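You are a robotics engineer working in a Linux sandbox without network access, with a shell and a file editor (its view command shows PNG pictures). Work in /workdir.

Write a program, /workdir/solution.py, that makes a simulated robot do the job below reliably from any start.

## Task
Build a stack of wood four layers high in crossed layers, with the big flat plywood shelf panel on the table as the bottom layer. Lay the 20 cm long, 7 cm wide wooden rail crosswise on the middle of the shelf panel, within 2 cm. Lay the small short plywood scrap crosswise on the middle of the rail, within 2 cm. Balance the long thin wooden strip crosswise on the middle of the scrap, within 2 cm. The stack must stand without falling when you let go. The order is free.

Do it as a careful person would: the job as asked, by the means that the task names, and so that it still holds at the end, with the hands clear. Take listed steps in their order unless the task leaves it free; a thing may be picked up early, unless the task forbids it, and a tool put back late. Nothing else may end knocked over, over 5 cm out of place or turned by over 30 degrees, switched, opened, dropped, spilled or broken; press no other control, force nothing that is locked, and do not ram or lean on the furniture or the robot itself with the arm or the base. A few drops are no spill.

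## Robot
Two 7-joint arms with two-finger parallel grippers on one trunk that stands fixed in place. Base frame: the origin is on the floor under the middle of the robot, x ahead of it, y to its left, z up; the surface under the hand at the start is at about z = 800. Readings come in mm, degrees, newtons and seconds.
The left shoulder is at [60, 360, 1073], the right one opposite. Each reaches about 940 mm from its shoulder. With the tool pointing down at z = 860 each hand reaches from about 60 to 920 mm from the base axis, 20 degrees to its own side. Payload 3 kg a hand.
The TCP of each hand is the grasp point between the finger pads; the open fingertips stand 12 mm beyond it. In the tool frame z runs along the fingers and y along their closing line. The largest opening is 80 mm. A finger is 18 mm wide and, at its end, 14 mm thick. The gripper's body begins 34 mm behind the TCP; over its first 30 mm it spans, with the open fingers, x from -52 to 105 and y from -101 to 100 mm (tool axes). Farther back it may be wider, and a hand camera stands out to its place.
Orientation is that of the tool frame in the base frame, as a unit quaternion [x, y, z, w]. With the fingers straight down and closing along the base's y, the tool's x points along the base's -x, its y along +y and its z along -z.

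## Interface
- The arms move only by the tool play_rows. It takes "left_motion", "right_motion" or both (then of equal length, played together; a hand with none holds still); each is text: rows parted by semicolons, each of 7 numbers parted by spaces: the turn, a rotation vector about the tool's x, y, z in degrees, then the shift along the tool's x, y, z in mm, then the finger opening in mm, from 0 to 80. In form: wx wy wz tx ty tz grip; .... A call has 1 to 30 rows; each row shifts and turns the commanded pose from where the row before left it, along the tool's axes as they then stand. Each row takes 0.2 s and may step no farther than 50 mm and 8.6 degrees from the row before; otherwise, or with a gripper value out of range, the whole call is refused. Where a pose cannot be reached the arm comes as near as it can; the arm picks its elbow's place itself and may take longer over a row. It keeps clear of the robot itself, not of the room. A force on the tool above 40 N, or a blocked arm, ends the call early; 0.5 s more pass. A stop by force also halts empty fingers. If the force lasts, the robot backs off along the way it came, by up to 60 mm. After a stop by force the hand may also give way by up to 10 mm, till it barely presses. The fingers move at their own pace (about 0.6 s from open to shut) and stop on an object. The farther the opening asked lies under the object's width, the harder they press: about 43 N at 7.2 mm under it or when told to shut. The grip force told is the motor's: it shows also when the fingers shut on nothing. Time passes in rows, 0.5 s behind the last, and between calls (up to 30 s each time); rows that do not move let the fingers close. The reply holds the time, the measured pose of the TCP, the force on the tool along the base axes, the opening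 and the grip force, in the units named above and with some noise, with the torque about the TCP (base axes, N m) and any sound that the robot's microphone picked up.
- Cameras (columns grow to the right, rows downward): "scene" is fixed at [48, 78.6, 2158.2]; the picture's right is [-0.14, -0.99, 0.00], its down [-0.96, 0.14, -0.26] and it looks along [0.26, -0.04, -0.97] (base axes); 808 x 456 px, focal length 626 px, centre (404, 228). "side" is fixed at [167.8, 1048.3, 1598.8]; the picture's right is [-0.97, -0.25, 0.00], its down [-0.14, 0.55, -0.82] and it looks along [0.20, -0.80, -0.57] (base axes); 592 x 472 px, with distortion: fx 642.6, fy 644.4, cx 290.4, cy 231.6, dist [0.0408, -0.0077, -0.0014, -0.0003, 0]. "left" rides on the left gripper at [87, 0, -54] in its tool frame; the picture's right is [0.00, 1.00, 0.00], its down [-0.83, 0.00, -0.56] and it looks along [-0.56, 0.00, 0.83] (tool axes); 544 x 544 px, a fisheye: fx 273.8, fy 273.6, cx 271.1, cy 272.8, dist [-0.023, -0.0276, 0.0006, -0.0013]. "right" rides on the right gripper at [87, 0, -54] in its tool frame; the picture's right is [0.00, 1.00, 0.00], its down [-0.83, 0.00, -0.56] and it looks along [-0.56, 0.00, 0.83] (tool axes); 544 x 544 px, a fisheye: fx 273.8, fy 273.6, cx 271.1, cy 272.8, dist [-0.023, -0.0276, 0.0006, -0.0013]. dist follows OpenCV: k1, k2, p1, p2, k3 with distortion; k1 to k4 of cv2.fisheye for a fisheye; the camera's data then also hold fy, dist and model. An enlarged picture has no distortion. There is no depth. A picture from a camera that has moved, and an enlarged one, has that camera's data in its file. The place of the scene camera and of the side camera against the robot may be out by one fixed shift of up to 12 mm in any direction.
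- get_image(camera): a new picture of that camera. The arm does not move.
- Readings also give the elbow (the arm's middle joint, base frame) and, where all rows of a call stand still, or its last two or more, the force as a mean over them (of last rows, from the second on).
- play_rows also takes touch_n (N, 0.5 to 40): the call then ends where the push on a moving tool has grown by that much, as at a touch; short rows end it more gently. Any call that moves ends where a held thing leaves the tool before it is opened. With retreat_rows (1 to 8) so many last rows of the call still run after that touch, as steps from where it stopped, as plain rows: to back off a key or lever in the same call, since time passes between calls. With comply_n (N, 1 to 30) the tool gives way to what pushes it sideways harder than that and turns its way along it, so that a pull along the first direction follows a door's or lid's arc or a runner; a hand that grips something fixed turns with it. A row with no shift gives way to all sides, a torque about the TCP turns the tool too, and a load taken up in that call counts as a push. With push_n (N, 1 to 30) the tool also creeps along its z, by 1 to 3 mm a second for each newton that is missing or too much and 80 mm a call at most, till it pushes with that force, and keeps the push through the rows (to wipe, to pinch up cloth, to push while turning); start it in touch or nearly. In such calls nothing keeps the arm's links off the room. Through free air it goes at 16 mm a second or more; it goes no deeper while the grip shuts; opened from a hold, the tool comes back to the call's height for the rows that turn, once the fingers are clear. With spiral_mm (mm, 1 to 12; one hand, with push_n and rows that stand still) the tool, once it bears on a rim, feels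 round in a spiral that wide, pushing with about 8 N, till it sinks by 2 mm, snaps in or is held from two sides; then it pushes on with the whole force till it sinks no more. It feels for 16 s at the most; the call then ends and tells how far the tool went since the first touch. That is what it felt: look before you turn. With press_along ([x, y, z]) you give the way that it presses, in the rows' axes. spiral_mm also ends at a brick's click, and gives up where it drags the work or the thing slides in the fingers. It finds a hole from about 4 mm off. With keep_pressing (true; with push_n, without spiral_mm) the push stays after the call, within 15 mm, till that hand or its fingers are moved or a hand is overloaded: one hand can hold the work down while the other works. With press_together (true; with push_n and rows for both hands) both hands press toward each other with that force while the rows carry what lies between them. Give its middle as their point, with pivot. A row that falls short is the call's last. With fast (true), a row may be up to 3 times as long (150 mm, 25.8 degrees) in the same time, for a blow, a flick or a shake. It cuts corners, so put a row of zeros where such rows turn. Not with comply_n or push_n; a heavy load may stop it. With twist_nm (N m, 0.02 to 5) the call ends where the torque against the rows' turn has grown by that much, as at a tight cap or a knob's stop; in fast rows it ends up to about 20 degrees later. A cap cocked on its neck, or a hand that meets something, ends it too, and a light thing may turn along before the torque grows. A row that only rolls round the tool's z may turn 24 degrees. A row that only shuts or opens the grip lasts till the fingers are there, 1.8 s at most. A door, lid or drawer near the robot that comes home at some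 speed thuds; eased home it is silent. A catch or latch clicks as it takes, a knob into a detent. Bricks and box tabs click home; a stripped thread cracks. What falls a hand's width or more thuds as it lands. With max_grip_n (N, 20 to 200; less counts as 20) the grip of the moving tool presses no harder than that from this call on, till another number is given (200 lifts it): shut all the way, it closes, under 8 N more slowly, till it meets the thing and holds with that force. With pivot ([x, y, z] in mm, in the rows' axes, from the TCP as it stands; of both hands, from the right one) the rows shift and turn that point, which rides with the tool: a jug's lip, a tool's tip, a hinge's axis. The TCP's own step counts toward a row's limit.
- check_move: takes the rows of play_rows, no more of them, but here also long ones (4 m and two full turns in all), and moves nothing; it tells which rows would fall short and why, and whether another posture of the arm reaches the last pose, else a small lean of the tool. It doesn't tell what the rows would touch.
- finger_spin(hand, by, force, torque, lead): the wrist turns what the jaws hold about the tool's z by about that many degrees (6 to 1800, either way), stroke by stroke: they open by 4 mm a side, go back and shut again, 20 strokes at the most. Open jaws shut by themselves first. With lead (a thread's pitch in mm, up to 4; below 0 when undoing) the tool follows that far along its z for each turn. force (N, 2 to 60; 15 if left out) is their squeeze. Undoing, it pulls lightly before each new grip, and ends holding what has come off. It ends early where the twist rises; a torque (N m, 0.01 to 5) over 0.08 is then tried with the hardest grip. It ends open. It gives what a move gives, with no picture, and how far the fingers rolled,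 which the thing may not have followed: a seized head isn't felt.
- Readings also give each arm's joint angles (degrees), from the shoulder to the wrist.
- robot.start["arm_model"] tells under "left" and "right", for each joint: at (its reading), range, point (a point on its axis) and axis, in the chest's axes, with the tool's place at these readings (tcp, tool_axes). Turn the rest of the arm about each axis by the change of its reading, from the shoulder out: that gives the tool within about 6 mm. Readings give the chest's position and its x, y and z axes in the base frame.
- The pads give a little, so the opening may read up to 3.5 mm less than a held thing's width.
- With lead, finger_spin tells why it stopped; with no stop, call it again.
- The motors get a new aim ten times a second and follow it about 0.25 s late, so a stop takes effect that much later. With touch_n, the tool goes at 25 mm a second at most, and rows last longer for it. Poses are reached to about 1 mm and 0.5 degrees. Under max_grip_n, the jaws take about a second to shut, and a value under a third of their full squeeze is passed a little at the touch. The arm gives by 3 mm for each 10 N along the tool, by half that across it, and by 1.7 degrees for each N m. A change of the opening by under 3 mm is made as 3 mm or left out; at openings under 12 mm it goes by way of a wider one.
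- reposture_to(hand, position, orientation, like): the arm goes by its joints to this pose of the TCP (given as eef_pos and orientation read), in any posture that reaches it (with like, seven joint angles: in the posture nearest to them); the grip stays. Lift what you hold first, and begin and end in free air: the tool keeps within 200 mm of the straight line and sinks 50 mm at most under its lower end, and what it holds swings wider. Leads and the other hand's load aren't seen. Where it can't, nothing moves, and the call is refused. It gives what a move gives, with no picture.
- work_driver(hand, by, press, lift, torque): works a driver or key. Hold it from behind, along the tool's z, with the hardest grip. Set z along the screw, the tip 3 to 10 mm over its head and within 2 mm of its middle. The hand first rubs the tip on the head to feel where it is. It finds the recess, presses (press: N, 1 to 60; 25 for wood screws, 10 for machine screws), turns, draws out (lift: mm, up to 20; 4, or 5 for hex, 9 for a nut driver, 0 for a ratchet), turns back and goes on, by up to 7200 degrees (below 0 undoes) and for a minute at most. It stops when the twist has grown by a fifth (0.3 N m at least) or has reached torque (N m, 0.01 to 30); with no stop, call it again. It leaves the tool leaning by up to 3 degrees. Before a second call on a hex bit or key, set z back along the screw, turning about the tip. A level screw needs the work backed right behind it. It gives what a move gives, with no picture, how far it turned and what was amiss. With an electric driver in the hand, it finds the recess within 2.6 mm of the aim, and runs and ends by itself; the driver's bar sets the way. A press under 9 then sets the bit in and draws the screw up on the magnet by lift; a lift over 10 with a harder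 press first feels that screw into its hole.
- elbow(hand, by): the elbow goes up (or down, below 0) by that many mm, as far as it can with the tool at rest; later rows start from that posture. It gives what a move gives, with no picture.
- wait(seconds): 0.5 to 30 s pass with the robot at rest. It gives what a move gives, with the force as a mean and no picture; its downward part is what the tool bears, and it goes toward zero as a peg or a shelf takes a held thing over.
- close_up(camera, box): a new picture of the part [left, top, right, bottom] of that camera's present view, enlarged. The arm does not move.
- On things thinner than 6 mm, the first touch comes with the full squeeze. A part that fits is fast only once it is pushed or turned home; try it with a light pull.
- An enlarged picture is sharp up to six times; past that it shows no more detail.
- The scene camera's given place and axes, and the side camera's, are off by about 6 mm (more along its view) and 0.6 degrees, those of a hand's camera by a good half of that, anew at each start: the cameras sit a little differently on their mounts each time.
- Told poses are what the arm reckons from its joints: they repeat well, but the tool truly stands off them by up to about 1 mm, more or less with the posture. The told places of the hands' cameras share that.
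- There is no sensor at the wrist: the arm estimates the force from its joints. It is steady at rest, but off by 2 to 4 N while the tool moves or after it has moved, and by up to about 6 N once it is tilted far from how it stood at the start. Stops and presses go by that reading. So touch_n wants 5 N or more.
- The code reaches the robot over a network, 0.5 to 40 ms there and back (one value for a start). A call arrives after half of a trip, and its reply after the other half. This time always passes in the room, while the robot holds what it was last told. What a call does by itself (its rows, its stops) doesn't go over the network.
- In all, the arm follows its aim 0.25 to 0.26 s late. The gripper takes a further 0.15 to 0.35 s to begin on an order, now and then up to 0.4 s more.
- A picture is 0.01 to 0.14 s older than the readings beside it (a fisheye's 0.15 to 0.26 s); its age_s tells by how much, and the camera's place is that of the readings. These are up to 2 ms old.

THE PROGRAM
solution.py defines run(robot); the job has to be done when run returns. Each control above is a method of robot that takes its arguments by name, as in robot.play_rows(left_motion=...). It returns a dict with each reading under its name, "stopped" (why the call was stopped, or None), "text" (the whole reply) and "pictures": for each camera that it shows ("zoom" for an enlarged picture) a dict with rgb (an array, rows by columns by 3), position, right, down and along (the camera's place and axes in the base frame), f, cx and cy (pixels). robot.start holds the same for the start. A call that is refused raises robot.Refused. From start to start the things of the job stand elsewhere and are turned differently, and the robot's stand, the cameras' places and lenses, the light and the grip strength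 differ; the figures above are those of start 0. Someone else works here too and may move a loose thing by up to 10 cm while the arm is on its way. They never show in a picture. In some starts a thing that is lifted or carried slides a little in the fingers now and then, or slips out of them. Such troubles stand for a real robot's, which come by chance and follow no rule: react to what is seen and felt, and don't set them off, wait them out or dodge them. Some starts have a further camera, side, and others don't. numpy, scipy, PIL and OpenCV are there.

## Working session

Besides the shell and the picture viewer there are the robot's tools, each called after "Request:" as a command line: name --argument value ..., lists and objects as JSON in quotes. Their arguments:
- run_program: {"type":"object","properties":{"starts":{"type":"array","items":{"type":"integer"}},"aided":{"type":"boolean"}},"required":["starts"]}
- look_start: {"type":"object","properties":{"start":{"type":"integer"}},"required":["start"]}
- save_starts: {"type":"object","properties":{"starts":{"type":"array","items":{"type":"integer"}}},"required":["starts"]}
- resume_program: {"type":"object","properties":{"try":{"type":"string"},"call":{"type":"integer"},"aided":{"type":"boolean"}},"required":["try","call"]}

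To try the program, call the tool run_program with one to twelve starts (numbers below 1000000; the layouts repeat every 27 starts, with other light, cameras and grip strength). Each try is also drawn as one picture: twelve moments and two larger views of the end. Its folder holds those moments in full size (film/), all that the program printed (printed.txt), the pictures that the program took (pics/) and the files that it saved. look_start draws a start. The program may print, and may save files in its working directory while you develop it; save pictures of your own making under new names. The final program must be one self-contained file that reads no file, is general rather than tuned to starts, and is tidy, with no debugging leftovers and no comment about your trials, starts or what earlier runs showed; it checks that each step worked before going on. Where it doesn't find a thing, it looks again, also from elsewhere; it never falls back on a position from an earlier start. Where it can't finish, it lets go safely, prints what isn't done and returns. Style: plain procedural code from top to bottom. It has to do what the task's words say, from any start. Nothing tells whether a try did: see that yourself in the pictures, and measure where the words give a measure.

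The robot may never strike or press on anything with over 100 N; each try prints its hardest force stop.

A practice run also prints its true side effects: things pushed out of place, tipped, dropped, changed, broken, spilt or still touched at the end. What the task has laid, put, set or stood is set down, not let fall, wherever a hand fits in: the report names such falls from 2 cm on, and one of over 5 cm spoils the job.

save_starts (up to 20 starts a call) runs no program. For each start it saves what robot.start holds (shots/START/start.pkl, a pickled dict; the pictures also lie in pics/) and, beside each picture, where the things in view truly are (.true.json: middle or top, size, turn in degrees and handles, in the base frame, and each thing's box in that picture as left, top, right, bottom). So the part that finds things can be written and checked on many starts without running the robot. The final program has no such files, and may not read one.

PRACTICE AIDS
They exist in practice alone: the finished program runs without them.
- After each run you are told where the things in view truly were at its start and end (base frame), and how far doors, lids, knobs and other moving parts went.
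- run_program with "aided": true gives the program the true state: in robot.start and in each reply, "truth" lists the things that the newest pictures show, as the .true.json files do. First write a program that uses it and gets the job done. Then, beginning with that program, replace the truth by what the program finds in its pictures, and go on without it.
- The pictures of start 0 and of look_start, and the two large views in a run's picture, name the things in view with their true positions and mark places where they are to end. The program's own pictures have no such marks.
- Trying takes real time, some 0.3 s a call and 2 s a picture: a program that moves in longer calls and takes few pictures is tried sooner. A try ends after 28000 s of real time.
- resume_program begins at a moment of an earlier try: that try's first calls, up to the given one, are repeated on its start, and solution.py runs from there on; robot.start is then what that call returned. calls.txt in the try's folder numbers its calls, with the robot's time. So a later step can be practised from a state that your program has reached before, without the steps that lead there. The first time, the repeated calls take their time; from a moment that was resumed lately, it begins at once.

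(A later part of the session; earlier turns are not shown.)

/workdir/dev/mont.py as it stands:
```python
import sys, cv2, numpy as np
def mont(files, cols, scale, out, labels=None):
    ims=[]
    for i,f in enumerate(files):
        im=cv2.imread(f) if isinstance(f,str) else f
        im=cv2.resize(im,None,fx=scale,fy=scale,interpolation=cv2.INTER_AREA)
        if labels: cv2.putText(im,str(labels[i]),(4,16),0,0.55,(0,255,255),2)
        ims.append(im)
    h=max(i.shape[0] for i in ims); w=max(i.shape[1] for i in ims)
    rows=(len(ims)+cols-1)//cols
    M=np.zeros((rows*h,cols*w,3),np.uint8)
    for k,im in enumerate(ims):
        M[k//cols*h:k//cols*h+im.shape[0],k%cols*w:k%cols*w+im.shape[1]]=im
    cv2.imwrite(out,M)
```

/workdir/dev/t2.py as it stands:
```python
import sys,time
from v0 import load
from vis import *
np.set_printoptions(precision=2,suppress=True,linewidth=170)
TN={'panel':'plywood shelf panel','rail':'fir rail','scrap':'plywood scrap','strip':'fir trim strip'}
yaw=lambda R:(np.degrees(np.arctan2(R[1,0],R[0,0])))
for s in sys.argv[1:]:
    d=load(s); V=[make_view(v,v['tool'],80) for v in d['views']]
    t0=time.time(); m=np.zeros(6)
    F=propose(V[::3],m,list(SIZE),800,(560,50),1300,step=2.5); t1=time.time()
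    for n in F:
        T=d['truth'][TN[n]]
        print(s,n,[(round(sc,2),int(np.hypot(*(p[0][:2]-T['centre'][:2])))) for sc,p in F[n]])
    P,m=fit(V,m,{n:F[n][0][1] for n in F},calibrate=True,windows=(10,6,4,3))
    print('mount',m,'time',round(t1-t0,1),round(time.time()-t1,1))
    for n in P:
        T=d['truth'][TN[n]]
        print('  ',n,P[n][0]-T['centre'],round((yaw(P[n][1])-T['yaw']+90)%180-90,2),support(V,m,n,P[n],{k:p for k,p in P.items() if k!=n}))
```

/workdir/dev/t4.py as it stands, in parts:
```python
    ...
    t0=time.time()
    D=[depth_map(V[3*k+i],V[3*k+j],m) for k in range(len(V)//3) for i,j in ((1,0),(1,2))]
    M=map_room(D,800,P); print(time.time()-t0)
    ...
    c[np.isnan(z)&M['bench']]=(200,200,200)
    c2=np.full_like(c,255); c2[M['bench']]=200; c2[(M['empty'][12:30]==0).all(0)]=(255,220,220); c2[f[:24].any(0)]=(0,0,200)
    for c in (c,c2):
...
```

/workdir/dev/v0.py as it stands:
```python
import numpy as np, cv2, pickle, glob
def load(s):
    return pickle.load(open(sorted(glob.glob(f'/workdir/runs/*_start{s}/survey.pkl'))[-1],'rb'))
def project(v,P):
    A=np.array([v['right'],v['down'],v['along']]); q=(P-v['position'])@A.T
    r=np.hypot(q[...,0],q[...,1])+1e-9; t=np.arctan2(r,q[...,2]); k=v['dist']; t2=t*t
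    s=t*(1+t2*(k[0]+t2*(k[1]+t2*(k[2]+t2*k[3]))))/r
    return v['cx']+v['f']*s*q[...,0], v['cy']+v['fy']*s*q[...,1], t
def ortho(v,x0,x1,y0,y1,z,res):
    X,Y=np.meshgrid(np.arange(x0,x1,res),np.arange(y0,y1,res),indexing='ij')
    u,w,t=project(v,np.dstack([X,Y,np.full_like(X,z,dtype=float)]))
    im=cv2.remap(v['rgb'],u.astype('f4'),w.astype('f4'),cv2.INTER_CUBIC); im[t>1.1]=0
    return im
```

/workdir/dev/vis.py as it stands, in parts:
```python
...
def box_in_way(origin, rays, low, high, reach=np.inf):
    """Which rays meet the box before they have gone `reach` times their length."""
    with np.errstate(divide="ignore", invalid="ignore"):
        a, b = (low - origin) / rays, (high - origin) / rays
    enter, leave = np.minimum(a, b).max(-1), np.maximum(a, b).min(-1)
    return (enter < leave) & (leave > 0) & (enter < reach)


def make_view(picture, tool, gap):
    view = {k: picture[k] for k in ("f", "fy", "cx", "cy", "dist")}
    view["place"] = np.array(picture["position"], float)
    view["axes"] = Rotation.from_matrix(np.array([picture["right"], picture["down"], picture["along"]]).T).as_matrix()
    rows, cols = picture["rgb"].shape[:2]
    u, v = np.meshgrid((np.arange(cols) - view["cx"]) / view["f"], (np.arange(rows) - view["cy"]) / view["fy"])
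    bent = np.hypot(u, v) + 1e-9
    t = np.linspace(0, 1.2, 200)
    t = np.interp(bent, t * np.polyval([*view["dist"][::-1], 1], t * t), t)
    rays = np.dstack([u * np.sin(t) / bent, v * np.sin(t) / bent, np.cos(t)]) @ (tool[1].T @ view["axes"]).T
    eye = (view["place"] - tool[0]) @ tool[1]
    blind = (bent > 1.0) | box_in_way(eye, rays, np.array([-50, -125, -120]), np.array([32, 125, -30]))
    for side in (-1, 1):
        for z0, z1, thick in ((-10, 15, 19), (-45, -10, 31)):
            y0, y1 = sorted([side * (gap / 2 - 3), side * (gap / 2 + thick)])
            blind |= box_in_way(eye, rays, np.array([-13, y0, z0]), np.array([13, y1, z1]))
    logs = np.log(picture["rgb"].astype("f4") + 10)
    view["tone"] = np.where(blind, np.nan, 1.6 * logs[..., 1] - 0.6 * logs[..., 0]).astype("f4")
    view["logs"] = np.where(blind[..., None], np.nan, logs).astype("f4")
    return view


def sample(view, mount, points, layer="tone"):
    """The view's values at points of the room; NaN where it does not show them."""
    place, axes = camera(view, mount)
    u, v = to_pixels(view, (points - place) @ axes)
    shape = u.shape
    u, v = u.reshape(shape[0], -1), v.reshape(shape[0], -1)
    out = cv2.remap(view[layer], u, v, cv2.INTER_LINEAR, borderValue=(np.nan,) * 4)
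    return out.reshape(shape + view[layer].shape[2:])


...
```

Request:
run_program --starts '[1,6,13,21]' --aided true

```text
start 1: the program ran to its end; ended at 30 s after 28 calls; force stops 0; side effects: none; picture: runs/007_start1/film.png
truly, at the start (base frame, mm): fir rail middle [376.0, 134.0, 809.0], turned -180.0 degrees; plywood shelf panel middle [410.0, -170.0, 809.0], turned 90.0 degrees; plywood scrap middle [698.0, 368.0, 809.0], turned -180.0 degrees; fir trim strip middle [431.0, 366.0, 806.0], turned 180.0 degrees; brad nailer middle [606.0, 59.0, 966.0], turned 78.0 degrees; beige brad nailer trigger middle [600.0, 31.0, 960.0], slid to -0.0 (shut 0.0, open 7.0); beige brad nailer depth dial middle [647.0, 149.0, 1068.0], turned to 90.0 degrees (shut 0.0, open 180.0); beige brad nailer safety tip middle [632.0, 182.0, 1058.0], slid to -0.0 (shut 0.0, open 7.0); beige impact driver square bit middle [727.0, 42.0, 1008.0], turned to 0.0 degrees (shut 0.0, open 360.0); pack two left latch middle [556.0, 17.0, 824.0], turned to -0.0 degrees (shut 0.0, open 8.0); battery pack middle [595.0, 9.0, 821.0], turned 78.0 degrees; screw carton lid middle [706.0, 217.0, 1035.0], turned to 147.1 degrees (shut 0.0, open 175.0); pack two right latch middle [634.0, 1.0, 824.0], turned to -0.0 degrees (shut 0.0, open 8.0); screw carton first flap middle [778.0, 147.0, 1030.0], turned to 55.0 degrees (shut 0.0, open 170.0); impact driver middle [788.0, -61.0, 942.0], turned 120.0 degrees; tape measure middle [565.0, 165.0, 833.0], turned 160.0 degrees
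truly, at the end (base frame, mm): fir rail middle [376.0, 134.0, 809.0], turned -180.0 degrees; plywood shelf panel middle [410.0, -170.0, 809.0], turned 90.0 degrees; plywood scrap middle [698.0, 368.0, 809.0], turned -180.0 degrees; fir trim strip middle [431.0, 366.0, 806.0], turned 180.0 degrees; screw carton lid middle [706.0, 217.0, 1035.0], turned to 147.1 degrees (shut 0.0, open 175.0); screw carton second flap middle [799.0, 243.0, 1023.0], turned to 36.0 degrees (shut 0.0, open 170.0); beige brad nailer safety tip middle [632.0, 182.0, 1058.0], slid to -0.0 (shut 0.0, open 7.0); beige brad nailer depth dial middle [647.0, 149.0, 1068.0], turned to 90.0 degrees (shut 0.0, open 180.0); screw carton first flap middle [778.0, 147.0, 1030.0], turned to 55.0 degrees (shut 0.0, open 170.0); screw carton middle [788.0, 199.0, 903.0], turned 77.0 degrees; beige impact driver square bit middle [727.0, 42.0, 1008.0], turned to 0.0 degrees (shut 0.0, open 360.0); brad nailer middle [606.0, 59.0, 966.0], turned 78.0 degrees
truly, parts that move: beige brad nailer trigger slides from 0 (shut) to 7 (open) mm: -0 at the start, -0 to -0 on the way, -0 at the end; beige brad nailer depth dial turns from 0 (shut) to 180 (open) degrees: 90 at the start, 90 to 90 on the way, 90 at the end; beige brad nailer safety tip slides from 0 (shut) to 7 (open) mm: -0 at the start, -0 to -0 on the way, -0 at the end; beige impact driver square bit turns from 0 (shut) to 360 (open) degrees: 0 at the start, 0 to 0 on the way, 0 at the end; pack two left latch turns from 0 (shut) to 8 (open) degrees: -0 at the start, -0 to -0 on the way, -0 at the end; screw carton lid turns from 0 (shut) to 175 (open) degrees: 147.1 at the start, 147.1 to 147.1 on the way, 147.1 at the end; pack two right latch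 turns from 0 (shut) to 8 (open) degrees: -0 at the start, -0 to -0 on the way, -0 at the end; screw carton first flap turns from 0 (shut) to 170 (open) degrees: 55 at the start, 55 to 55 on the way, 55 at the end

start 6: the program ran to its end; ended at 30 s after 28 calls; force stops 0; side effects: none; picture: runs/007_start6/film.png
truly, at the start (base frame, mm): fir rail middle [597.0, 186.0, 809.0], turned -180.0 degrees; plywood shelf panel middle [607.0, -139.0, 809.0], turned -91.0 degrees; plywood scrap middle [899.0, 297.0, 809.0], turned -180.0 degrees; fir trim strip middle [691.0, 327.0, 806.0], turned -180.0 degrees; beige brad nailer trigger middle [850.0, 32.0, 960.0], slid to -0.0 (shut 0.0, open 7.0); brad nailer middle [856.0, 60.0, 966.0], turned 78.0 degrees; pack two left latch middle [806.0, 18.0, 824.0], turned to -0.0 degrees (shut 0.0, open 8.0); beige brad nailer safety tip middle [882.0, 183.0, 1058.0], slid to -0.0 (shut 0.0, open 7.0); battery pack middle [845.0, 9.0, 821.0], turned 78.0 degrees; tape measure middle [815.0, 166.0, 833.0], turned 160.0 degrees; beige brad nailer depth dial middle [897.0, 149.0, 1068.0], turned to 90.0 degrees (shut 0.0, open 180.0)
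truly, at the end (base frame, mm): fir rail middle [597.0, 186.0, 809.0], turned -180.0 degrees; plywood shelf panel middle [607.0, -139.0, 809.0], turned -91.0 degrees; plywood scrap middle [899.0, 297.0, 809.0], turned -180.0 degrees; fir trim strip middle [691.0, 327.0, 806.0], turned -180.0 degrees; beige brad nailer safety tip middle [882.0, 183.0, 1058.0], slid to -0.0 (shut 0.0, open 7.0); beige brad nailer depth dial middle [897.0, 149.0, 1068.0], turned to 90.0 degrees (shut 0.0, open 180.0); screw carton lid middle [956.0, 217.0, 1035.0], turned to 147.1 degrees (shut 0.0, open 175.0); brad nailer middle [856.0, 60.0, 966.0], turned 78.0 degrees; screw carton first flap middle [1028.0, 148.0, 1030.0], turned to 55.0 degrees (shut 0.0, open 170.0); screw carton second flap middle [1049.0, 244.0, 1023.0], turned to 36.0 degrees (shut 0.0, open 170.0); beige impact driver square bit middle [977.0, 42.0, 1008.0], turned to 0.0 degrees (shut 0.0, open 360.0); tape measure middle [815.0, 166.0, 833.0], turned 160.0 degrees
truly, parts that move: beige brad nailer trigger slides from 0 (shut) to 7 (open) mm: -0 at the start, -0 to -0 on the way, -0 at the end; pack two left latch turns from 0 (shut) to 8 (open) degrees: -0 at the start, -0 to -0 on the way, -0 at the end; beige brad nailer safety tip slides from 0 (shut) to 7 (open) mm: -0 at the start, -0 to -0 on the way, -0 at the end; beige brad nailer depth dial turns from 0 (shut) to 180 (open) degrees: 90 at the start, 90 to 90 on the way, 90 at the end; beige impact driver square bit turns from 0 (shut) to 360 (open) degrees: 0 at the start, 0 to 0 on the way, 0 at the end; screw carton lid turns from 0 (shut) to 175 (open) degrees: 147.1 at the start, 147.1 to 147.1 on the way, 147.1 at the end; screw carton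 second flap turns from 0 (shut) to 170 (open) degrees: 36 at the start, 36 to 36 on the way, 36 at the end; screw carton first flap turns from 0 (shut) to 170 (open) degrees: 55 at the start, 55 to 55 on the way, 55 at the end

start 13: the program ran to its end; ended at 29 s after 28 calls; force stops 0; side effects: none; picture: runs/007_start13/film.png
truly, at the start (base frame, mm): fir rail middle [291.0, 195.0, 809.0], turned 180.0 degrees; plywood shelf panel middle [360.0, -120.0, 809.0], turned 90.0 degrees; plywood scrap middle [536.0, 287.0, 809.0], turned 180.0 degrees; fir trim strip middle [489.0, 365.0, 806.0], turned 180.0 degrees; brad nailer middle [556.0, 109.0, 966.0], turned 78.0 degrees; beige brad nailer trigger middle [550.0, 81.0, 960.0], slid to -0.0 (shut 0.0, open 7.0); pack two left latch middle [506.0, 67.0, 824.0], turned to -0.0 degrees (shut 0.0, open 8.0); beige brad nailer safety tip middle [582.0, 232.0, 1058.0], slid to -0.0 (shut 0.0, open 7.0); beige brad nailer depth dial middle [597.0, 199.0, 1068.0], turned to 90.0 degrees (shut 0.0, open 180.0); battery pack middle [545.0, 59.0, 821.0], turned 78.0 degrees; beige impact driver square bit middle [677.0, 92.0, 1008.0], turned to 0.0 degrees (shut 0.0, open 360.0); screw carton lid middle [656.0, 267.0, 1035.0], turned to 147.1 degrees (shut 0.0, open 175.0); tape measure middle [515.0, 215.0, 833.0], turned 160.0 degrees; glue bottle middle [645.0, -6.0, 817.0], turned -12.0 degrees; beige impact driver direction switch middle [733.0, -11.0, 971.0], slid to 4.0 (shut -4.0, open 4.0); beige impact driver trigger middle [735.0, -7.0, 949.0], slid to -0.0 (shut 0.0, open 7.0)
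truly, at the end (base frame, mm): fir rail middle [291.0, 195.0, 809.0], turned 180.0 degrees; plywood shelf panel middle [360.0, -120.0, 809.0], turned 90.0 degrees; plywood scrap middle [536.0, 287.0, 809.0], turned 180.0 degrees; fir trim strip middle [489.0, 365.0, 806.0], turned 180.0 degrees; beige brad nailer safety tip middle [582.0, 232.0, 1058.0], slid to -0.0 (shut 0.0, open 7.0); beige brad nailer depth dial middle [597.0, 199.0, 1068.0], turned to 90.0 degrees (shut 0.0, open 180.0); screw carton lid middle [656.0, 267.0, 1035.0], turned to 147.1 degrees (shut 0.0, open 175.0); screw carton first flap middle [728.0, 197.0, 1030.0], turned to 55.0 degrees (shut 0.0, open 170.0); screw carton second flap middle [749.0, 293.0, 1023.0], turned to 36.0 degrees (shut 0.0, open 170.0); brad nailer middle [556.0, 109.0, 966.0], turned 78.0 degrees; beige impact driver square bit middle [677.0, 92.0, 1008.0], turned to 0.0 degrees (shut 0.0, open 360.0); screw carton middle [738.0, 249.0, 903.0], turned 77.0 degrees; tape measure middle [515.0, 215.0, 833.0], turned 160.0 degrees; beige impact driver direction switch middle [733.0, -11.0, 971.0], slid to 4.0 (shut -4.0, open 4.0); beige impact driver trigger middle [735.0, -7.0, 949.0], slid to -0.0 (shut 0.0, open 7.0); impact driver middle [738.0, -11.0, 942.0], turned 120.0 degrees
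truly, parts that move: beige brad nailer trigger slides from 0 (shut) to 7 (open) mm: -0 at the start, -0 to -0 on the way, -0 at the end; pack two left latch turns from 0 (shut) to 8 (open) degrees: -0 at the start, -0 to -0 on the way, -0 at the end; beige brad nailer safety tip slides from 0 (shut) to 7 (open) mm: -0 at the start, -0 to -0 on the way, -0 at the end; beige brad nailer depth dial turns from 0 (shut) to 180 (open) degrees: 90 at the start, 90 to 90 on the way, 90 at the end; beige impact driver square bit turns from 0 (shut) to 360 (open) degrees: 0 at the start, 0 to 0 on the way, 0 at the end; screw carton lid turns from 0 (shut) to 175 (open) degrees: 147.1 at the start, 147.1 to 147.1 on the way, 147.1 at the end; beige impact driver direction switch slides from -4 (shut) to 4 (open) mm: 4 at the start, 4 to 4 on the way, 4 at the end; beige impact driver trigger slides from 0 (shut) to 7 (open) mm: -0 at the start, -0 to -0 on the way, -0 at the end

start 21: the program ran to its end; ended at 30 s after 28 calls; force stops 0; side effects: none; picture: runs/007_start21/film.png
truly, at the start (base frame, mm): fir rail middle [320.0, 160.0, 809.0], turned -180.0 degrees; plywood shelf panel middle [360.0, -170.0, 809.0], turned 90.0 degrees; plywood scrap middle [670.0, 311.0, 809.0], turned -180.0 degrees; fir trim strip middle [454.0, 349.0, 806.0], turned -180.0 degrees; brad nailer middle [556.0, 60.0, 966.0], turned 78.0 degrees; beige brad nailer trigger middle [550.0, 32.0, 960.0], slid to -0.0 (shut 0.0, open 7.0); beige brad nailer depth dial middle [597.0, 149.0, 1068.0], turned to 90.0 degrees (shut 0.0, open 180.0); beige brad nailer safety tip middle [582.0, 182.0, 1058.0], slid to -0.0 (shut 0.0, open 7.0); beige impact driver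 square bit middle [677.0, 42.0, 1008.0], turned to 0.0 degrees (shut 0.0, open 360.0); pack two left latch middle [506.0, 17.0, 824.0], turned to -0.0 degrees (shut 0.0, open 8.0); battery pack middle [545.0, 9.0, 821.0], turned 78.0 degrees; pack two right latch middle [584.0, 1.0, 824.0], turned to -0.0 degrees (shut 0.0, open 8.0); screw carton lid middle [656.0, 217.0, 1035.0], turned to 147.1 degrees (shut 0.0, open 175.0); tape measure middle [515.0, 165.0, 833.0], turned 160.0 degrees; screw carton first flap middle [728.0, 148.0, 1030.0], turned to 55.0 degrees (shut 0.0, open 170.0); impact driver middle [738.0, -61.0, 942.0], turned 121.0 degrees
truly, at the end (base frame, mm): fir rail middle [320.0, 160.0, 809.0], turned -180.0 degrees; plywood shelf panel middle [360.0, -170.0, 809.0], turned 90.0 degrees; plywood scrap middle [670.0, 311.0, 809.0], turned -180.0 degrees; fir trim strip middle [454.0, 349.0, 806.0], turned -180.0 degrees; screw carton lid middle [656.0, 217.0, 1035.0], turned to 147.1 degrees (shut 0.0, open 175.0); screw carton second flap middle [749.0, 244.0, 1023.0], turned to 36.0 degrees (shut 0.0, open 170.0); beige brad nailer safety tip middle [582.0, 182.0, 1058.0], slid to -0.0 (shut 0.0, open 7.0); beige brad nailer depth dial middle [597.0, 149.0, 1068.0], turned to 90.0 degrees (shut 0.0, open 180.0); screw carton first flap middle [728.0, 148.0, 1030.0], turned to 55.0 degrees (shut 0.0, open 170.0); beige impact driver square bit middle [677.0, 42.0, 1008.0], turned to 0.0 degrees (shut 0.0, open 360.0); screw carton middle [738.0, 199.0, 903.0], turned 78.0 degrees; brad nailer middle [556.0, 60.0, 966.0], turned 78.0 degrees; tape measure middle [515.0, 165.0, 833.0], turned 160.0 degrees
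truly, parts that move: beige brad nailer trigger slides from 0 (shut) to 7 (open) mm: -0 at the start, -0 to -0 on the way, -0 at the end; beige brad nailer depth dial turns from 0 (shut) to 180 (open) degrees: 90 at the start, 90 to 90 on the way, 90 at the end; beige brad nailer safety tip slides from 0 (shut) to 7 (open) mm: -0 at the start, -0 to -0 on the way, -0 at the end; beige impact driver square bit turns from 0 (shut) to 360 (open) degrees: 0 at the start, 0 to 0 on the way, 0 at the end; pack two left latch turns from 0 (shut) to 8 (open) degrees: -0 at the start, -0 to -0 on the way, -0 at the end; pack two right latch turns from 0 (shut) to 8 (open) degrees: -0 at the start, -0 to -0 on the way, -0 at the end; screw carton lid turns from 0 (shut) to 175 (open) degrees: 147.1 at the start, 147.1 to 147.1 on the way, 147.1 at the end; screw carton first flap turns from 0 (shut) to 170 (open) degrees: 55 at the start, 55 to 55 on the way, 55 at the end
```

```bash
cd /workdir/dev; python3 - <<'E'
s=open('t4.py').read()
s=s.replace("for i,j in ((1,0),(1,2))","for i,j in ((0,1),(1,2),(2,0))")
s=s.replace("c2=np.full_like(c,255); c2[M['bench']]=200; c2[(M['empty'][12:30]==0).all(0)]=(255,220,220); c2[f[:24].any(0)]=(0,0,200)",
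"c2=np.full_like(c,255); c2[M['bench']]=200; c2[(M['empty'][12]==0)]=(255,220,220); c2[f[12]]=(0,0,200); c2[(M['empty'][42]==0)&~f[12]]-=np.uint8([60,0,60])")
s=s.replace("[:,60:]","[:520,80:560]")
open('t4.py','w').write(s)
E
rm m1.png; python3 t4.py 1 6 13 21;  python3 t2.py 1 6 13 21 | grep -v '\[(0'
```

```text
4.985381841659546
4.81290602684021
4.827144145965576
4.5558013916015625
mount [-4.36 -2.37 -2.42 -0.02  0.1  -0.21] time 3.3 1.4
   panel [-0.78 -0.38 -1.38] -0.07 [0.99 0.85 1.   0.83]
   rail [-0.55 -0.52 -0.68] -0.09 [1.   0.97 0.97 1.  ]
   scrap [ 0.52  0.51 -1.18] -0.2 [0.99 0.75 0.82 0.91]
   strip [-0.08  0.55 -1.18] -0.09 [1.   1.   0.97 0.99]
mount [  5.72 -12.05   7.77  -0.05  -0.2   -0.23] time 3.1 1.6
   panel [  0.17   2.43 -18.14] 0.1 [0.97 0.75 0.94 0.73]
   rail [  0.15   1.56 -17.44] -0.08 [0.76 0.79 0.97 0.94]
   scrap [  5.09   1.11 -17.94] 0.35 [0.16 0.57 0.8  0.93]
   strip [ -0.32   1.34 -17.94] -0.04 [0.66 0.92 0.91 0.99]
mount [ 3.23 -0.4  -0.08 -0.46 -0.21 -0.24] time 2.9 1.6
   panel [-0.77  1.82  1.46] -0.12 [1.   0.76 1.   0.92]
   rail [-0.46  1.14  2.16] -0.06 [1.   0.84 0.95 0.98]
   scrap [0.08 0.7  1.66] -0.13 [1.   0.65 1.   0.87]
   strip [0.38 1.39 1.66] -0.04 [0.94 0.96 0.9  1.  ]
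mount [ 1.29 -1.54 -0.69 -0.32 -0.14 -0.03] time 2.9 1.3
   panel [-0.36  0.58  2.79] 0.07 [1.   0.77 1.   0.81]
   rail [-0.39 -0.12  3.49] 0.11 [1.   0.63 0.98 0.98]
   scrap [-0.29  0.7   2.99] -0.11 [0.86 0.85 0.99 0.92]
   strip [-0.27  0.59  2.99] 0.09 [0.94 0.99 0.9  1.  ]
```

View /workdir/dev/m1.png

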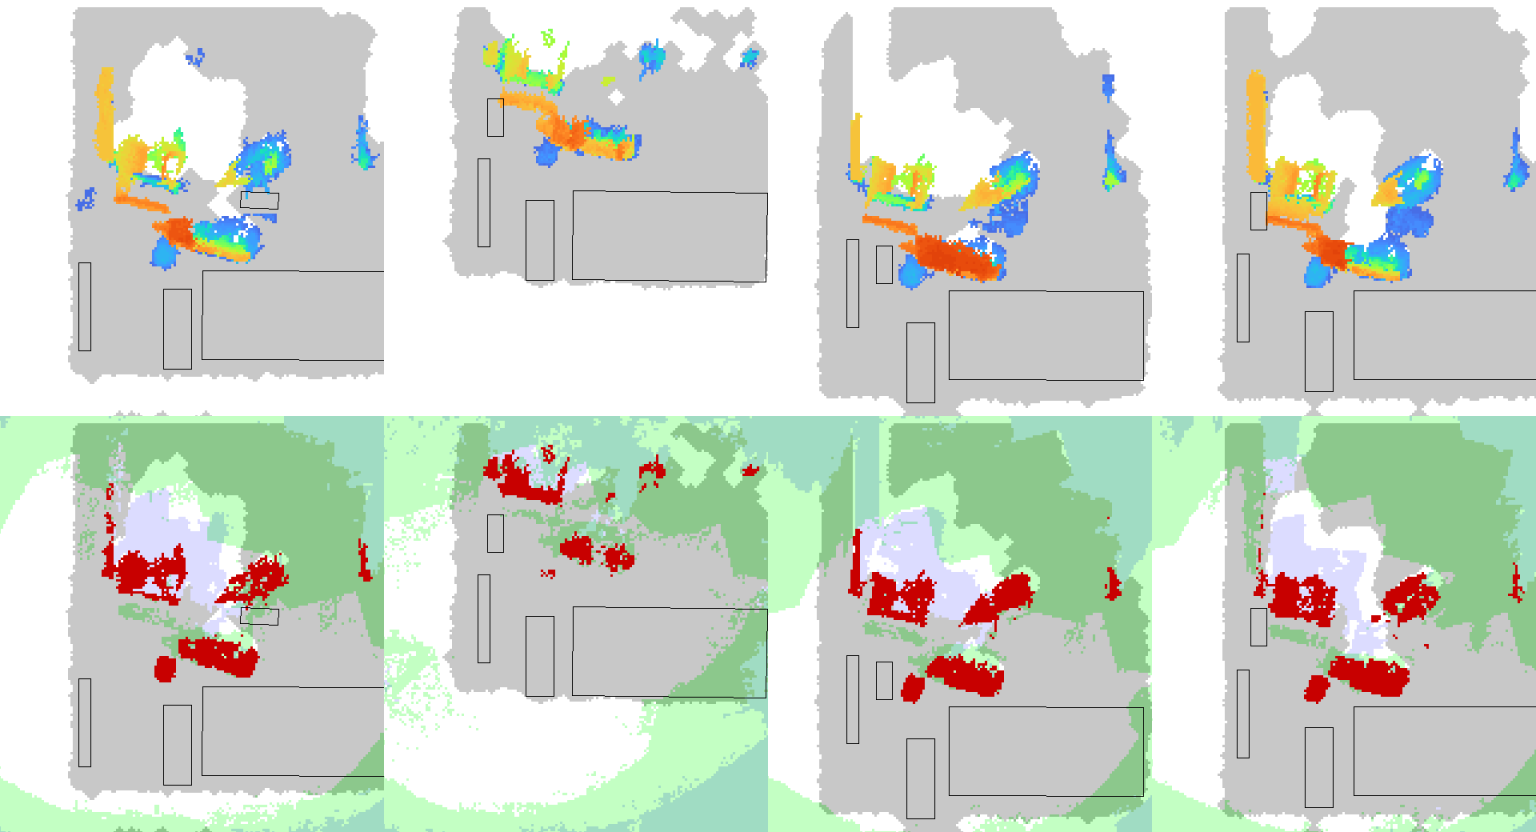

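```bash
cd /workdir/dev; cat > a_vision.py <<'E'
"""Stacks rail, scrap and strip crosswise on the shelf panel, with the left arm.

The hand camera surveys the bench: the pieces are found by their outlines, the clutter by stereo.
A piece that the hand cannot get round is first slid clear under the fingertips. Every step is
checked, and the next one is chosen from where the pieces are then seen to lie.

Lengths are in mm and angles in degrees. A piece's pose is (centre, axes), with x along its length.
A hand pose is (x, y, z, yaw, pitch, roll), with all angles zero when the fingers point down.
"""
from types import SimpleNamespace

import cv2
import numpy as np
from scipy import ndimage, optimize
from scipy.spatial.transform import Rotation

TABLE = 800.0
LAYERS = ["panel", "rail", "scrap", "strip"]
SIZE = {"panel": np.array([485.0, 222.0, 17.6]), "rail": np.array([200.0, 70.0, 19.0]),
        "scrap": np.array([94.0, 40.0, 18.0]), "strip": np.array([220.0, 30.0, 12.0])}

UP = np.array([0.0, 0.0, 1.0])
SIDES = np.array([[1.0, 0, 0], [-1, 0, 0], [0, 1, 0], [0, -1, 0]])
FINGERS_DOWN = np.diag([-1.0, 1.0, -1.0])
SHOULDER = np.array([60.0, 360.0, 1073.0])
CAMERA_ON_TOOL = np.array([87.0, 0.0, -54.0])
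MOUNT_SPREAD = np.array([3, 3, 3, 0.3, 0.3, 0.3])  # how far the camera may sit off its given place
FLAT = (30, 30, 0, 0, 0, 10)                       # how far a fit may shift and turn a piece that lies flat
ANY_WAY = (30, 30, 10, 15, 15, 10)                 # and one that may lean on another

CELL = 6.0
GRID_CORNER = np.array([0.0, -640.0, TABLE - 18])
GRID_SHAPE = (200, 230, 74)


# ---------------------------------------------------------------- geometry

def turn(axis, degrees):
    return Rotation.from_rotvec(np.radians(degrees) * np.asarray(axis, float)).as_matrix()


def unit(vectors):
    return vectors / (np.linalg.norm(vectors, axis=-1, keepdims=True) + 1e-9)


def lattice(*ticks):
    return np.stack(np.meshgrid(*ticks, indexing="ij"), -1).reshape(-1, len(ticks)).astype(float)


def heading(pose):
    return np.degrees(np.arctan2(pose[1][1, 0], pose[1][0, 0]))


def flat_pose(name, xy, base, yaw):
    return np.array([xy[0], xy[1], base + SIZE[name][2] / 2]), turn(UP, yaw)


def is_flat(pose):
    return pose[1][2, 2] > 0.99999


def top_of(name, pose):
    return pose[0][2] + SIZE[name][2] / 2


def without(poses, *names):
    return {name: pose for name, pose in poses.items() if name not in names}


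def box_distance(points, name, pose):
    """Distance of points from a piece, below zero inside it."""
    out = np.abs((points - pose[0]) @ pose[1]) - SIZE[name] / 2
    return np.linalg.norm(np.maximum(out, 0), axis=-1) + np.minimum(out.max(-1), 0)


def underside(name, pose):
    """Points spread over a piece's lower face."""
    length, width, height = SIZE[name]
    points = lattice(np.linspace(-0.5, 0.5, 13) * length, [-width / 2, 0, width / 2], [-height / 2])
    return points @ pose[1].T + pose[0]


def overlap(name, pose, other, other_pose):
    """How deep two pieces reach into each other as seen from above; below zero if they are apart."""
    depths = []
    for axis in (*pose[1].T[:2], *other_pose[1].T[:2]):
        axis = unit(axis * [1, 1, 0])
        reach = np.abs(axis @ pose[1]) @ SIZE[name] / 2 + np.abs(axis @ other_pose[1]) @ SIZE[other] / 2
        depths.append(reach - abs(axis @ (pose[0] - other_pose[0])))
    return min(depths)


def box_in_way(origin, rays, low, high, reach=np.inf):
    """Which rays meet the box before they have gone `reach` times their length."""
    rays = np.where(np.abs(rays) < 1e-9, 1e-9, rays)
    a, b = (np.asarray(low) - origin) / rays, (np.asarray(high) - origin) / rays
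    enter, leave = np.minimum(a, b).max(-1), np.maximum(a, b).min(-1)
    return (enter < leave) & (leave > 0) & (enter < reach)


# ---------------------------------------------------------------- pictures

def make_view(picture, tool_place, tool_axes, gap):
    """A hand camera picture as logarithms of its colours, blank where it shows the hand itself."""
    view = {key: picture[key] for key in ("f", "fy", "cx", "cy", "dist")}
    view["place"] = np.array(picture["position"], float)
    view["axes"] = Rotation.from_matrix(np.array([picture["right"], picture["down"], picture["along"]]).T).as_matrix()
    rows, cols = picture["rgb"].shape[:2]
    u, v = np.meshgrid((np.arange(cols) - view["cx"]) / view["f"], (np.arange(rows) - view["cy"]) / view["fy"])
    radius = np.hypot(u, v) + 1e-9
    angles = np.linspace(0, 1.2, 200)
    angle = np.interp(radius, angles * np.polyval([*view["dist"][::-1], 1], angles ** 2), angles)
    rays = np.dstack([u * np.sin(angle) / radius, v * np.sin(angle) / radius, np.cos(angle)])
    rays = rays @ view["axes"].T @ tool_axes
    eye = (view["place"] - tool_place) @ tool_axes
    blind = (radius > 1.0) | box_in_way(eye, rays, [-50, -125, -120], [32, 125, -30])
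    for side in (-1, 1):
        for z_low, z_high, thickness in ((-10, 15, 19), (-45, -10, 31)):
            y_low, y_high = sorted([side * (gap / 2 - 3), side * (gap / 2 + thickness)])
            blind |= box_in_way(eye, rays, [-13, y_low, z_low], [13, y_high, z_high])
    view["colour"] = np.where(blind[..., None], np.nan, np.log(picture["rgb"] + 15.0)).astype("f4")
    # The pieces are paler and less red than the bench.
    view["tone"] = 1.6 * view["colour"][..., 1] - 0.6 * view["colour"][..., 0]
    return view


def camera(view, mount):
    """Place and axes of a view's camera, corrected for how it sits on its mount."""
    return view["place"] + view["axes"] @ mount[:3], view["axes"] @ turn(mount[3:], 1)


def sample(view, mount, points, layer="tone"):
    """The view's values at points of the room; NaN where it does not show them."""
    place, axes = camera(view, mount)
    rays = ((points - place) @ axes).reshape(len(points), -1, 3)
    aside = np.hypot(rays[..., 0], rays[..., 1]) + 1e-9
    angle = np.arctan2(aside, rays[..., 2])
    scale = np.where(angle < 1.1, angle * np.polyval([*view["dist"][::-1], 1], angle ** 2), 9.0) / aside
    u = view["cx"] + view["f"] * scale * rays[..., 0]
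    v = view["cy"] + view["fy"] * scale * rays[..., 1]
    values = cv2.remap(view[layer], u.astype("f4"), v.astype("f4"), cv2.INTER_LINEAR, borderValue=(np.nan,) * 4)
    return values.reshape(points.shape[:-1] + view[layer].shape[2:])


# ---------------------------------------------------------------- finding the pieces

def propose(views, mount, base, centre=(560, 50), span=1300, step=2.5, count=5):
    """For each piece, the likeliest poses lying flat at height `base`, by its outline in all views."""
    n = int(span / step) // 2 * 2 + 1
    ticks = (np.arange(n) - n // 2) * step
    xs, ys = np.meshgrid(centre[0] + ticks, centre[1] + ticks)
    slopes = []
    for view in views:
        tones = [sample(view, mount, np.dstack([xs, ys, np.full_like(xs, z)])) for z in (base, base + 16)]
        foot, top = (np.gradient(cv2.GaussianBlur(tone, (5, 5), 1.0), step) for tone in tones)
        slopes.append((foot, top, (view["place"][0] - xs).astype("f4"), (view["place"][1] - ys).astype("f4")))
    seen_by = sum(np.isfinite(top[0] + top[1]).astype("f4") for _, top, _, _ in slopes)
    best = {name: (np.zeros((n, n), "f4"), np.zeros((n, n))) for name in LAYERS}
    for yaw in np.arange(0, 90, 2.0):
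        spin = cv2.getRotationMatrix2D((n // 2, n // 2), yaw, 1)
        edges = []
        for angle in np.radians(yaw + np.array([0, 180, 90, 270])):
            c, s = np.float32(np.cos(angle)), np.float32(np.sin(angle))
            total = 0
            for foot, top, dx, dy in slopes:
                # A side that faces the camera ends at its foot, one that faces away at its top.
                gy, gx = np.where(dx * c + dy * s > 0, foot, top)
                fall = -(gx * c + gy * s)
                fall = np.fmax(np.maximum(fall, -0.3 * fall) - np.abs(gx * s - gy * c), 0)
                total = total + cv2.dilate(fall / (fall + 0.02), np.ones((3, 3), "u1"))
            edges.append(cv2.warpAffine(total / (seen_by + 0.5), spin, (n, n)))
        for name, (scores, yaws) in best.items():
            length, width = np.round(SIZE[name][:2] / step).astype(int).tolist()
            for extra, a, b in ((0, length, width), (90, width, length)):
                score = (np.roll(cv2.blur(edges[0], (1, b)), -(a // 2), 1) * np.roll(cv2.blur(edges[1], (1, b)), a // 2, 1)
                         * np.roll(cv2.blur(edges[2], (a, 1)), -(b // 2), 0) * np.roll(cv2.blur(edges[3], (a, 1)), b // 2, 0))
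                score = cv2.warpAffine(score, spin, (n, n), flags=cv2.INTER_LINEAR | cv2.WARP_INVERSE_MAP)
                yaws[score > scores] = yaw + extra
                np.maximum(scores, score, out=scores)
    proposals = {name: [] for name in LAYERS}
    for name, (scores, yaws) in best.items():
        for _ in range(count):
            i, j = np.unravel_index(scores.argmax(), scores.shape)
            proposals[name].append(flat_pose(name, (xs[i, j], ys[i, j]), base, yaws[i, j]))
            cv2.circle(scores, (int(j), int(i)), int(25 / step), 0, -1)
    return proposals


def find_edges(view, mount, name, pose, others, window):
    """Looks for a piece's edges within `window` of where its pose puts them, stretch by stretch."""
    half, (centre, axes) = SIZE[name] / 2, pose
    place, view_axes = camera(view, mount)
    eye = (place - centre) @ axes
    spots, sides, facing, stretches = [], [], [], []
    for side, normal in enumerate(SIDES):
        along = np.abs(np.cross(normal, UP))
        length = along @ half - 3
        faces_camera = eye @ normal > np.abs(normal) @ half
        for part in np.linspace(-length, length, max(2, round(length / 9)) * 7).reshape(-1, 7):
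            stretch = len(spots)
            for height in (half[2], -half[2])[:1 + faces_camera]:
                spots.append(normal * half + part[:, None] * along + height * UP)
                sides.append(side)
                facing.append(faces_camera)
                stretches.append(stretch)
    spots, normals = np.array(spots), SIDES[sides]
    offsets = np.arange(-window - 4, window + 4.1, 0.5)
    profiles = sample(view, mount, (spots[:, :, None] + offsets[:, None] * normals[:, None, None]) @ axes.T + centre).mean(1)
    for other, (c, a) in others.items():
        box = SIZE[other] / 2 + [2, 2, -1.5]
        hidden = box_in_way((place - c) @ a, (spots @ axes.T + centre - place) @ a, -box, box, 1.0)
        profiles[hidden.any(1)] = np.nan
    fall = -2 * ndimage.gaussian_filter1d(profiles, 1.6, axis=1, order=1, radius=5)
    shown = np.isfinite(fall[:, np.abs(offsets) <= 2]).all(1)
    strength = np.nan_to_num(np.maximum(fall, -0.4 * fall))
    peaks = (strength >= np.roll(strength, 1, 1)) & (strength > np.roll(strength, -1, 1)) & (np.abs(offsets) <= window)
    rows = np.arange(len(spots))
    i = (strength * peaks * (1 - 0.5 * (offsets / window) ** 2)).argmax(1).clip(1, len(offsets) - 2)
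    before, at, after = (strength[rows, i + k] for k in (-1, 0, 1))
    offset = offsets[i] + 0.25 * np.clip((before - after) / np.minimum(before - 2 * at + after, -1e-9), -2, 2)
    rays = ((spots[:, 3] + offset[:, None] * normals) @ axes.T + centre - place) @ view_axes
    return SimpleNamespace(ray=rays[shown], side=np.array(sides)[shown], facing=np.array(facing)[shown],
                           stretch=np.array(stretches)[shown], contrast=(at * peaks[rows, i])[shown],
                           noise=0.5 + 0.0015 * np.linalg.norm(rays[shown], axis=1))


def edge_misses(view, mount, name, pose, edges):
    """How far outside the piece each edge lies; on a side that faces the camera, from its top or its foot."""
    place, view_axes = camera(view, mount)
    half, normals = SIZE[name] / 2, SIDES[edges.side]
    eye, rays = (place - pose[0]) @ pose[1], edges.ray @ view_axes.T @ pose[1]
    top, foot = (((eye + rays * ((z - eye[2]) / rays[:, 2:])) * normals).sum(1) - np.abs(normals) @ half
                 for z in (half[2], -half[2]))
    return np.where(edges.facing & (np.abs(foot) < np.abs(top)), foot, top)


def fit(views, mount, poses, others, slack=FLAT, windows=(8, 5, 3), calibrate=False):
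    """Moves the poses, and to calibrate also the camera's mount, onto the edges seen. Gives both."""
    spread = np.concatenate([np.tile(slack, len(poses)), MOUNT_SPREAD * calibrate])
    free = spread > 0
    start = np.concatenate([np.zeros(6 * len(poses)), mount])

    def unpack(values):
        x = start.copy()
        x[free] = values * spread[free]
        return {name: (centre + step[:3], turn(step[3:], 1) @ axes)
                for (name, (centre, axes)), step in zip(poses.items(), x.reshape(-1, 6))}, x[-6:]

    def errors(values):
        moved, seat = unpack(values)
        misses = np.concatenate([edge_misses(view, seat, name, moved[name], e) / e.noise for view, name, e in found])
        return np.concatenate([np.sign(misses) * np.sqrt(np.log1p(misses ** 2)) * weights, values])

    values = start[free] / spread[free]
    for window in windows:
        moved, seat = unpack(values)
        found = [(view, name, find_edges(view, seat, name, pose, without({**others, **moved}, name), window))
                 for view in views for name, pose in moved.items()]
        weights = np.concatenate([e.contrast / (e.contrast + 0.02) * np.sqrt(2 / np.bincount(e.side)[e.side])
                                  for _, _, e in found])
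        values = optimize.least_squares(errors, values, max_nfev=15, x_scale="jac").x
    return unpack(values)


def edge_support(views, mount, name, pose, others):
    """For each of a piece's sides, the share of it in sight that shows an edge; NaN if it is out of sight."""
    good, count = np.zeros(4), np.zeros(4)
    for view in views:
        e = find_edges(view, mount, name, pose, others, 4)
        marks = (np.abs(edge_misses(view, mount, name, pose, e)) < 0.6 + 1.3 * e.noise) * np.clip(e.contrast / 0.025, 0, 1)
        for stretch in set(e.stretch):
            rows = e.stretch == stretch
            good[e.side[rows][0]] += marks[rows].max()
            count[e.side[rows][0]] += 1
    return np.where(count > 0, good / np.maximum(count, 1), np.nan)


def likeness(views, mount, name, pose, others):
    """From 0 to 1, how well the views bear the pose out; NaN unless they show an end and a long side."""
    shares = edge_support(views, mount, name, pose, others)
    if np.isnan(shares[:2]).all() or np.isnan(shares[2:]).all():
        return np.nan
    return 0.5 * (np.nanmean(shares) + min(np.nanmean(shares[:2]), np.nanmean(shares[2:])))


# ---------------------------------------------------------------- mapping the clutter

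def depth_map(first, second, mount, size=720, f=250.0, shifts=96):
    """Stereo between two views, for a made-up camera that looks straight down from the first."""
    a, b = camera(first, mount)[0], camera(second, mount)[0]
    right = unit(b - a)
    down = unit(np.cross(-UP, right))
    axes = np.column_stack([right, down, np.cross(right, down)])
    u, v = np.meshgrid((np.arange(-shifts, size) - size / 2) / f, (np.arange(size) - size / 2) / f)
    rays = np.dstack([u, v, np.ones_like(u)]) @ axes.T
    images, shown = [], []
    for view, place in ((first, a), (second, b)):
        colour = sample(view, mount, place + rays, "colour")
        shown.append(cv2.erode(np.isfinite(colour[..., 0]).astype("u1"), np.ones((9, 9), "u1")) > 0)
        colour = cv2.GaussianBlur(np.nan_to_num(colour, nan=4.5), (0, 0), 0.7)
        images.append(np.clip((colour - 2.8) * 90, 0, 255).astype("u1"))
    matcher = cv2.StereoSGBM_create(0, shifts, 5, P1=300, P2=3000, disp12MaxDiff=1, preFilterCap=31, uniquenessRatio=8,
                                    speckleWindowSize=60, speckleRange=1, mode=cv2.STEREO_SGBM_MODE_HH)
    shift = matcher.compute(*images) / 16.0
    rows, cols = np.indices(shift.shape)
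    matched = (shift > 4) & shown[0] & shown[1][rows, np.clip(cols - shift.astype(int), 0, cols)]
    baseline = np.linalg.norm(b - a)
    depth = np.where(matched, f * baseline / np.maximum(shift, 1), np.nan)[:, shifts:]
    return SimpleNamespace(place=a, axes=axes, depth=depth.astype("f4"), f=f, baseline=baseline)


def map_room(stations, mount, poses):
    """Gives each cell's distance from the clutter, and how far inside the bench's edge each column stands."""
    cells = (GRID_CORNER + CELL * np.moveaxis(np.indices(GRID_SHAPE), 0, -1)).astype("f4")
    solid, empty = np.zeros((2, *GRID_SHAPE), int)
    for views in stations:
        for first, second in zip(views, views[1:] + views[:1]):
            d = depth_map(first, second, mount)
            x, y, z = (d.axes.T.astype("f4") @ (cells - d.place.astype("f4")).reshape(-1, 3).T).reshape(3, GRID_SHAPE[0], -1)
            middle = len(d.depth) / 2
            seen = cv2.remap(d.depth, x / z * d.f + middle, y / z * d.f + middle, cv2.INTER_NEAREST, borderValue=np.nan)
            slack = CELL + 0.3 * z ** 2 / (d.f * d.baseline)
            solid += (np.abs(seen - z) < slack).reshape(GRID_SHAPE)
            empty += (seen - z >= slack).reshape(GRID_SHAPE)
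    filled = (solid >= 2) & (2 * solid >= empty)
    bench = ndimage.binary_opening(ndimage.binary_closing(filled[..., :8].any(-1), iterations=3), iterations=2)
    apart = cells[..., 2] > TABLE + 27
    for name, pose in poses.items():
        apart[..., :24] &= box_distance(cells[..., :24, :] - 10 * UP, name, pose) > 18
    filled &= apart
    labels, _ = ndimage.label(filled, np.ones((3, 3, 3)))
    filled &= (np.bincount(labels.ravel()) >= 25)[labels]
    # What no camera has seen through counts as filled, under a surface or close to one.
    unseen = (empty < 2) & apart
    filled |= unseen & np.logical_or.accumulate(filled[..., ::-1], -1)[..., ::-1]
    filled = ndimage.binary_dilation(filled, iterations=8, mask=unseen & (empty == 0))
    filled[..., :8] = filled[..., 8:9]
    return (ndimage.distance_transform_edt(~filled, CELL).astype("f4"),
            ndimage.distance_transform_edt(ndimage.binary_fill_holes(bench), CELL))


def look_up(grid, points):
    """A grid's values at points of the room."""
    index = ((points - GRID_CORNER) / CELL)[..., :grid.ndim].reshape(-1, grid.ndim)
    return ndimage.map_coordinates(grid, index.T, order=1, mode="nearest").reshape(points.shape[:-1])
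E
cat > t5.py <<'E'
import sys,time,glob,pickle
from a_vision import *
np.set_printoptions(precision=2,suppress=True,linewidth=170)
TN={'panel':'plywood shelf panel','rail':'fir rail','scrap':'plywood scrap','strip':'fir trim strip'}
for f in sorted(glob.glob('/workdir/runs/00[67]*/survey.pkl')):
    d=pickle.load(open(f,'rb')); V=[make_view(v,*v['tool'],d.get('gap',80)) for v in d['views']]
    t0=time.time(); m=np.zeros(6); K=V[::3]
    F=propose(K,m,800); t1=time.time(); P={}; o=[]
    for n in LAYERS:
        T=d['truth'][TN[n]]; C=[]
        for c in F[n]:
            p,m2=fit(K,m,{n:c},P,calibrate=not P,windows=(10,6,4,3))
            C.append((np.nan_to_num(likeness(K,m2,n,p[n],P)),p[n],m2))
        o.append(n+' '+' '.join('%.2f%s'%(c[0],'*' if np.hypot(*(c[1][0][:2]-T['centre'][:2]))<8 else '') for c in C))
        b=max(C,key=lambda c:c[0]); P[n]=b[1]
        P,m=fit(K,b[2],P,{},calibrate=True,windows=(6,4,3))
    P,m=fit(V,m,P,{},calibrate=True,windows=(4,3))
    print(f[14:25],' | '.join(o)); print('   mount',m,'err',*[(P[n][0]-d['truth'][TN[n]]['centre'])[:2].round(1) for n in P],'t',round(t1-t0,1),round(time.time()-t1,1))
E
python3 t5.py
```

```text
006_start2/ panel 0.96* 0.55 0.65 0.46 0.51 | rail 0.88* 0.58 0.49 0.49 0.53 | scrap 1.00* 0.48 0.51 0.35 0.54 | strip 0.85* 0.60 0.46 0.56 0.53
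   mount [ 0.78  0.46  6.55 -0.09  0.19  0.12] err [-1.6 -0.4] [-1.1 -0.9] [-1.4 -1.5] [-0.9 -1.4] t 2.9 3.7
006_start21 panel 0.98* 0.40 0.33 0.40 0.40 | rail 0.87* 0.50 0.48 0.48 0.72 | scrap 0.95* 0.55 0.47 0.51 0.53 | strip 1.00* 0.00 0.53 0.58 0.36
   mount [ 1.55 -0.32  3.19  0.01 -0.13  0.05] err [-0.1  1.2] [-0.3  0.1] [-1.1 -0.1] [-0.4  0.3] t 2.8 4.0
006_start6/ panel 0.73* 0.39 0.72* 0.54 0.59 | rail 0.93* 0.47 0.49 0.46 0.43 | scrap 0.81* 0.55 0.56 0.62 0.33 | strip 0.99* 0.44 0.41 0.41 0.59
   mount [ 5.12  0.02 -4.39 -0.3  -0.14 -0.29] err [-0.2  2.4] [-0.2  0.9] [-1.5  0.8] [-0.8  0.9] t 2.6 4.5
007_start1/ panel 0.99* 0.47 0.41 0.46 0.41 | rail 1.00* 0.77 0.58 0.61 0.51 | scrap 0.66 0.83* 0.61 0.68 0.75 | strip 1.00* 0.54 0.56 0.57 0.00
   mount [-4.31  0.11 -2.45  0.15  0.1  -0.2 ] err [-0.1 -0.1] [ 0.1 -0.6] [ 0.7 -0.6] [0.4 0. ] t 2.8 3.6
007_start13 panel 1.00* 0.35 0.53 0.48 0.42 | rail 0.94* 0.62 0.50 0.58 0.47 | scrap 0.98* 0.37 0.48 0.41 0.57 | strip 0.97* 0.33 0.47 0.68 0.44
   mount [ 2.29  0.38  2.41 -0.3  -0.15 -0.25] err [0.2 1.5] [0.2 0.3] [-0.3  0. ] [0.1 0. ] t 2.7 4.3
007_start21 panel 0.95* 0.60 0.40 0.33 0.36 | rail 0.89* 0.54 0.47 0.43 0.48 | scrap 0.93* 0.52 0.55 0.44 0.31 | strip 0.96* 0.00 0.53 0.44 0.46
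   mount [ 0.45 -0.89  2.21 -0.1  -0.07  0.07] err [-0.   1.1] [-0.1 -0.1] [-0.6  0. ] [-0.1  0.3] t 3.3 3.7
007_start6/ panel 0.72* 0.52 0.43 0.35 0.54 | rail 0.67* 0.51 0.50 0.41 0.49 | scrap 0.80* 0.38 0.48 0.60 0.62 | strip 0.72* 0.42 0.28 0.56 0.47
   mount [ 4.07  1.29 -4.33 -0.13 -0.07 -0.18] err [0.2 2. ] [-0.2  0.5] [-1.1  0.5] [-0.6  0.6] t 2.4 4.3
```

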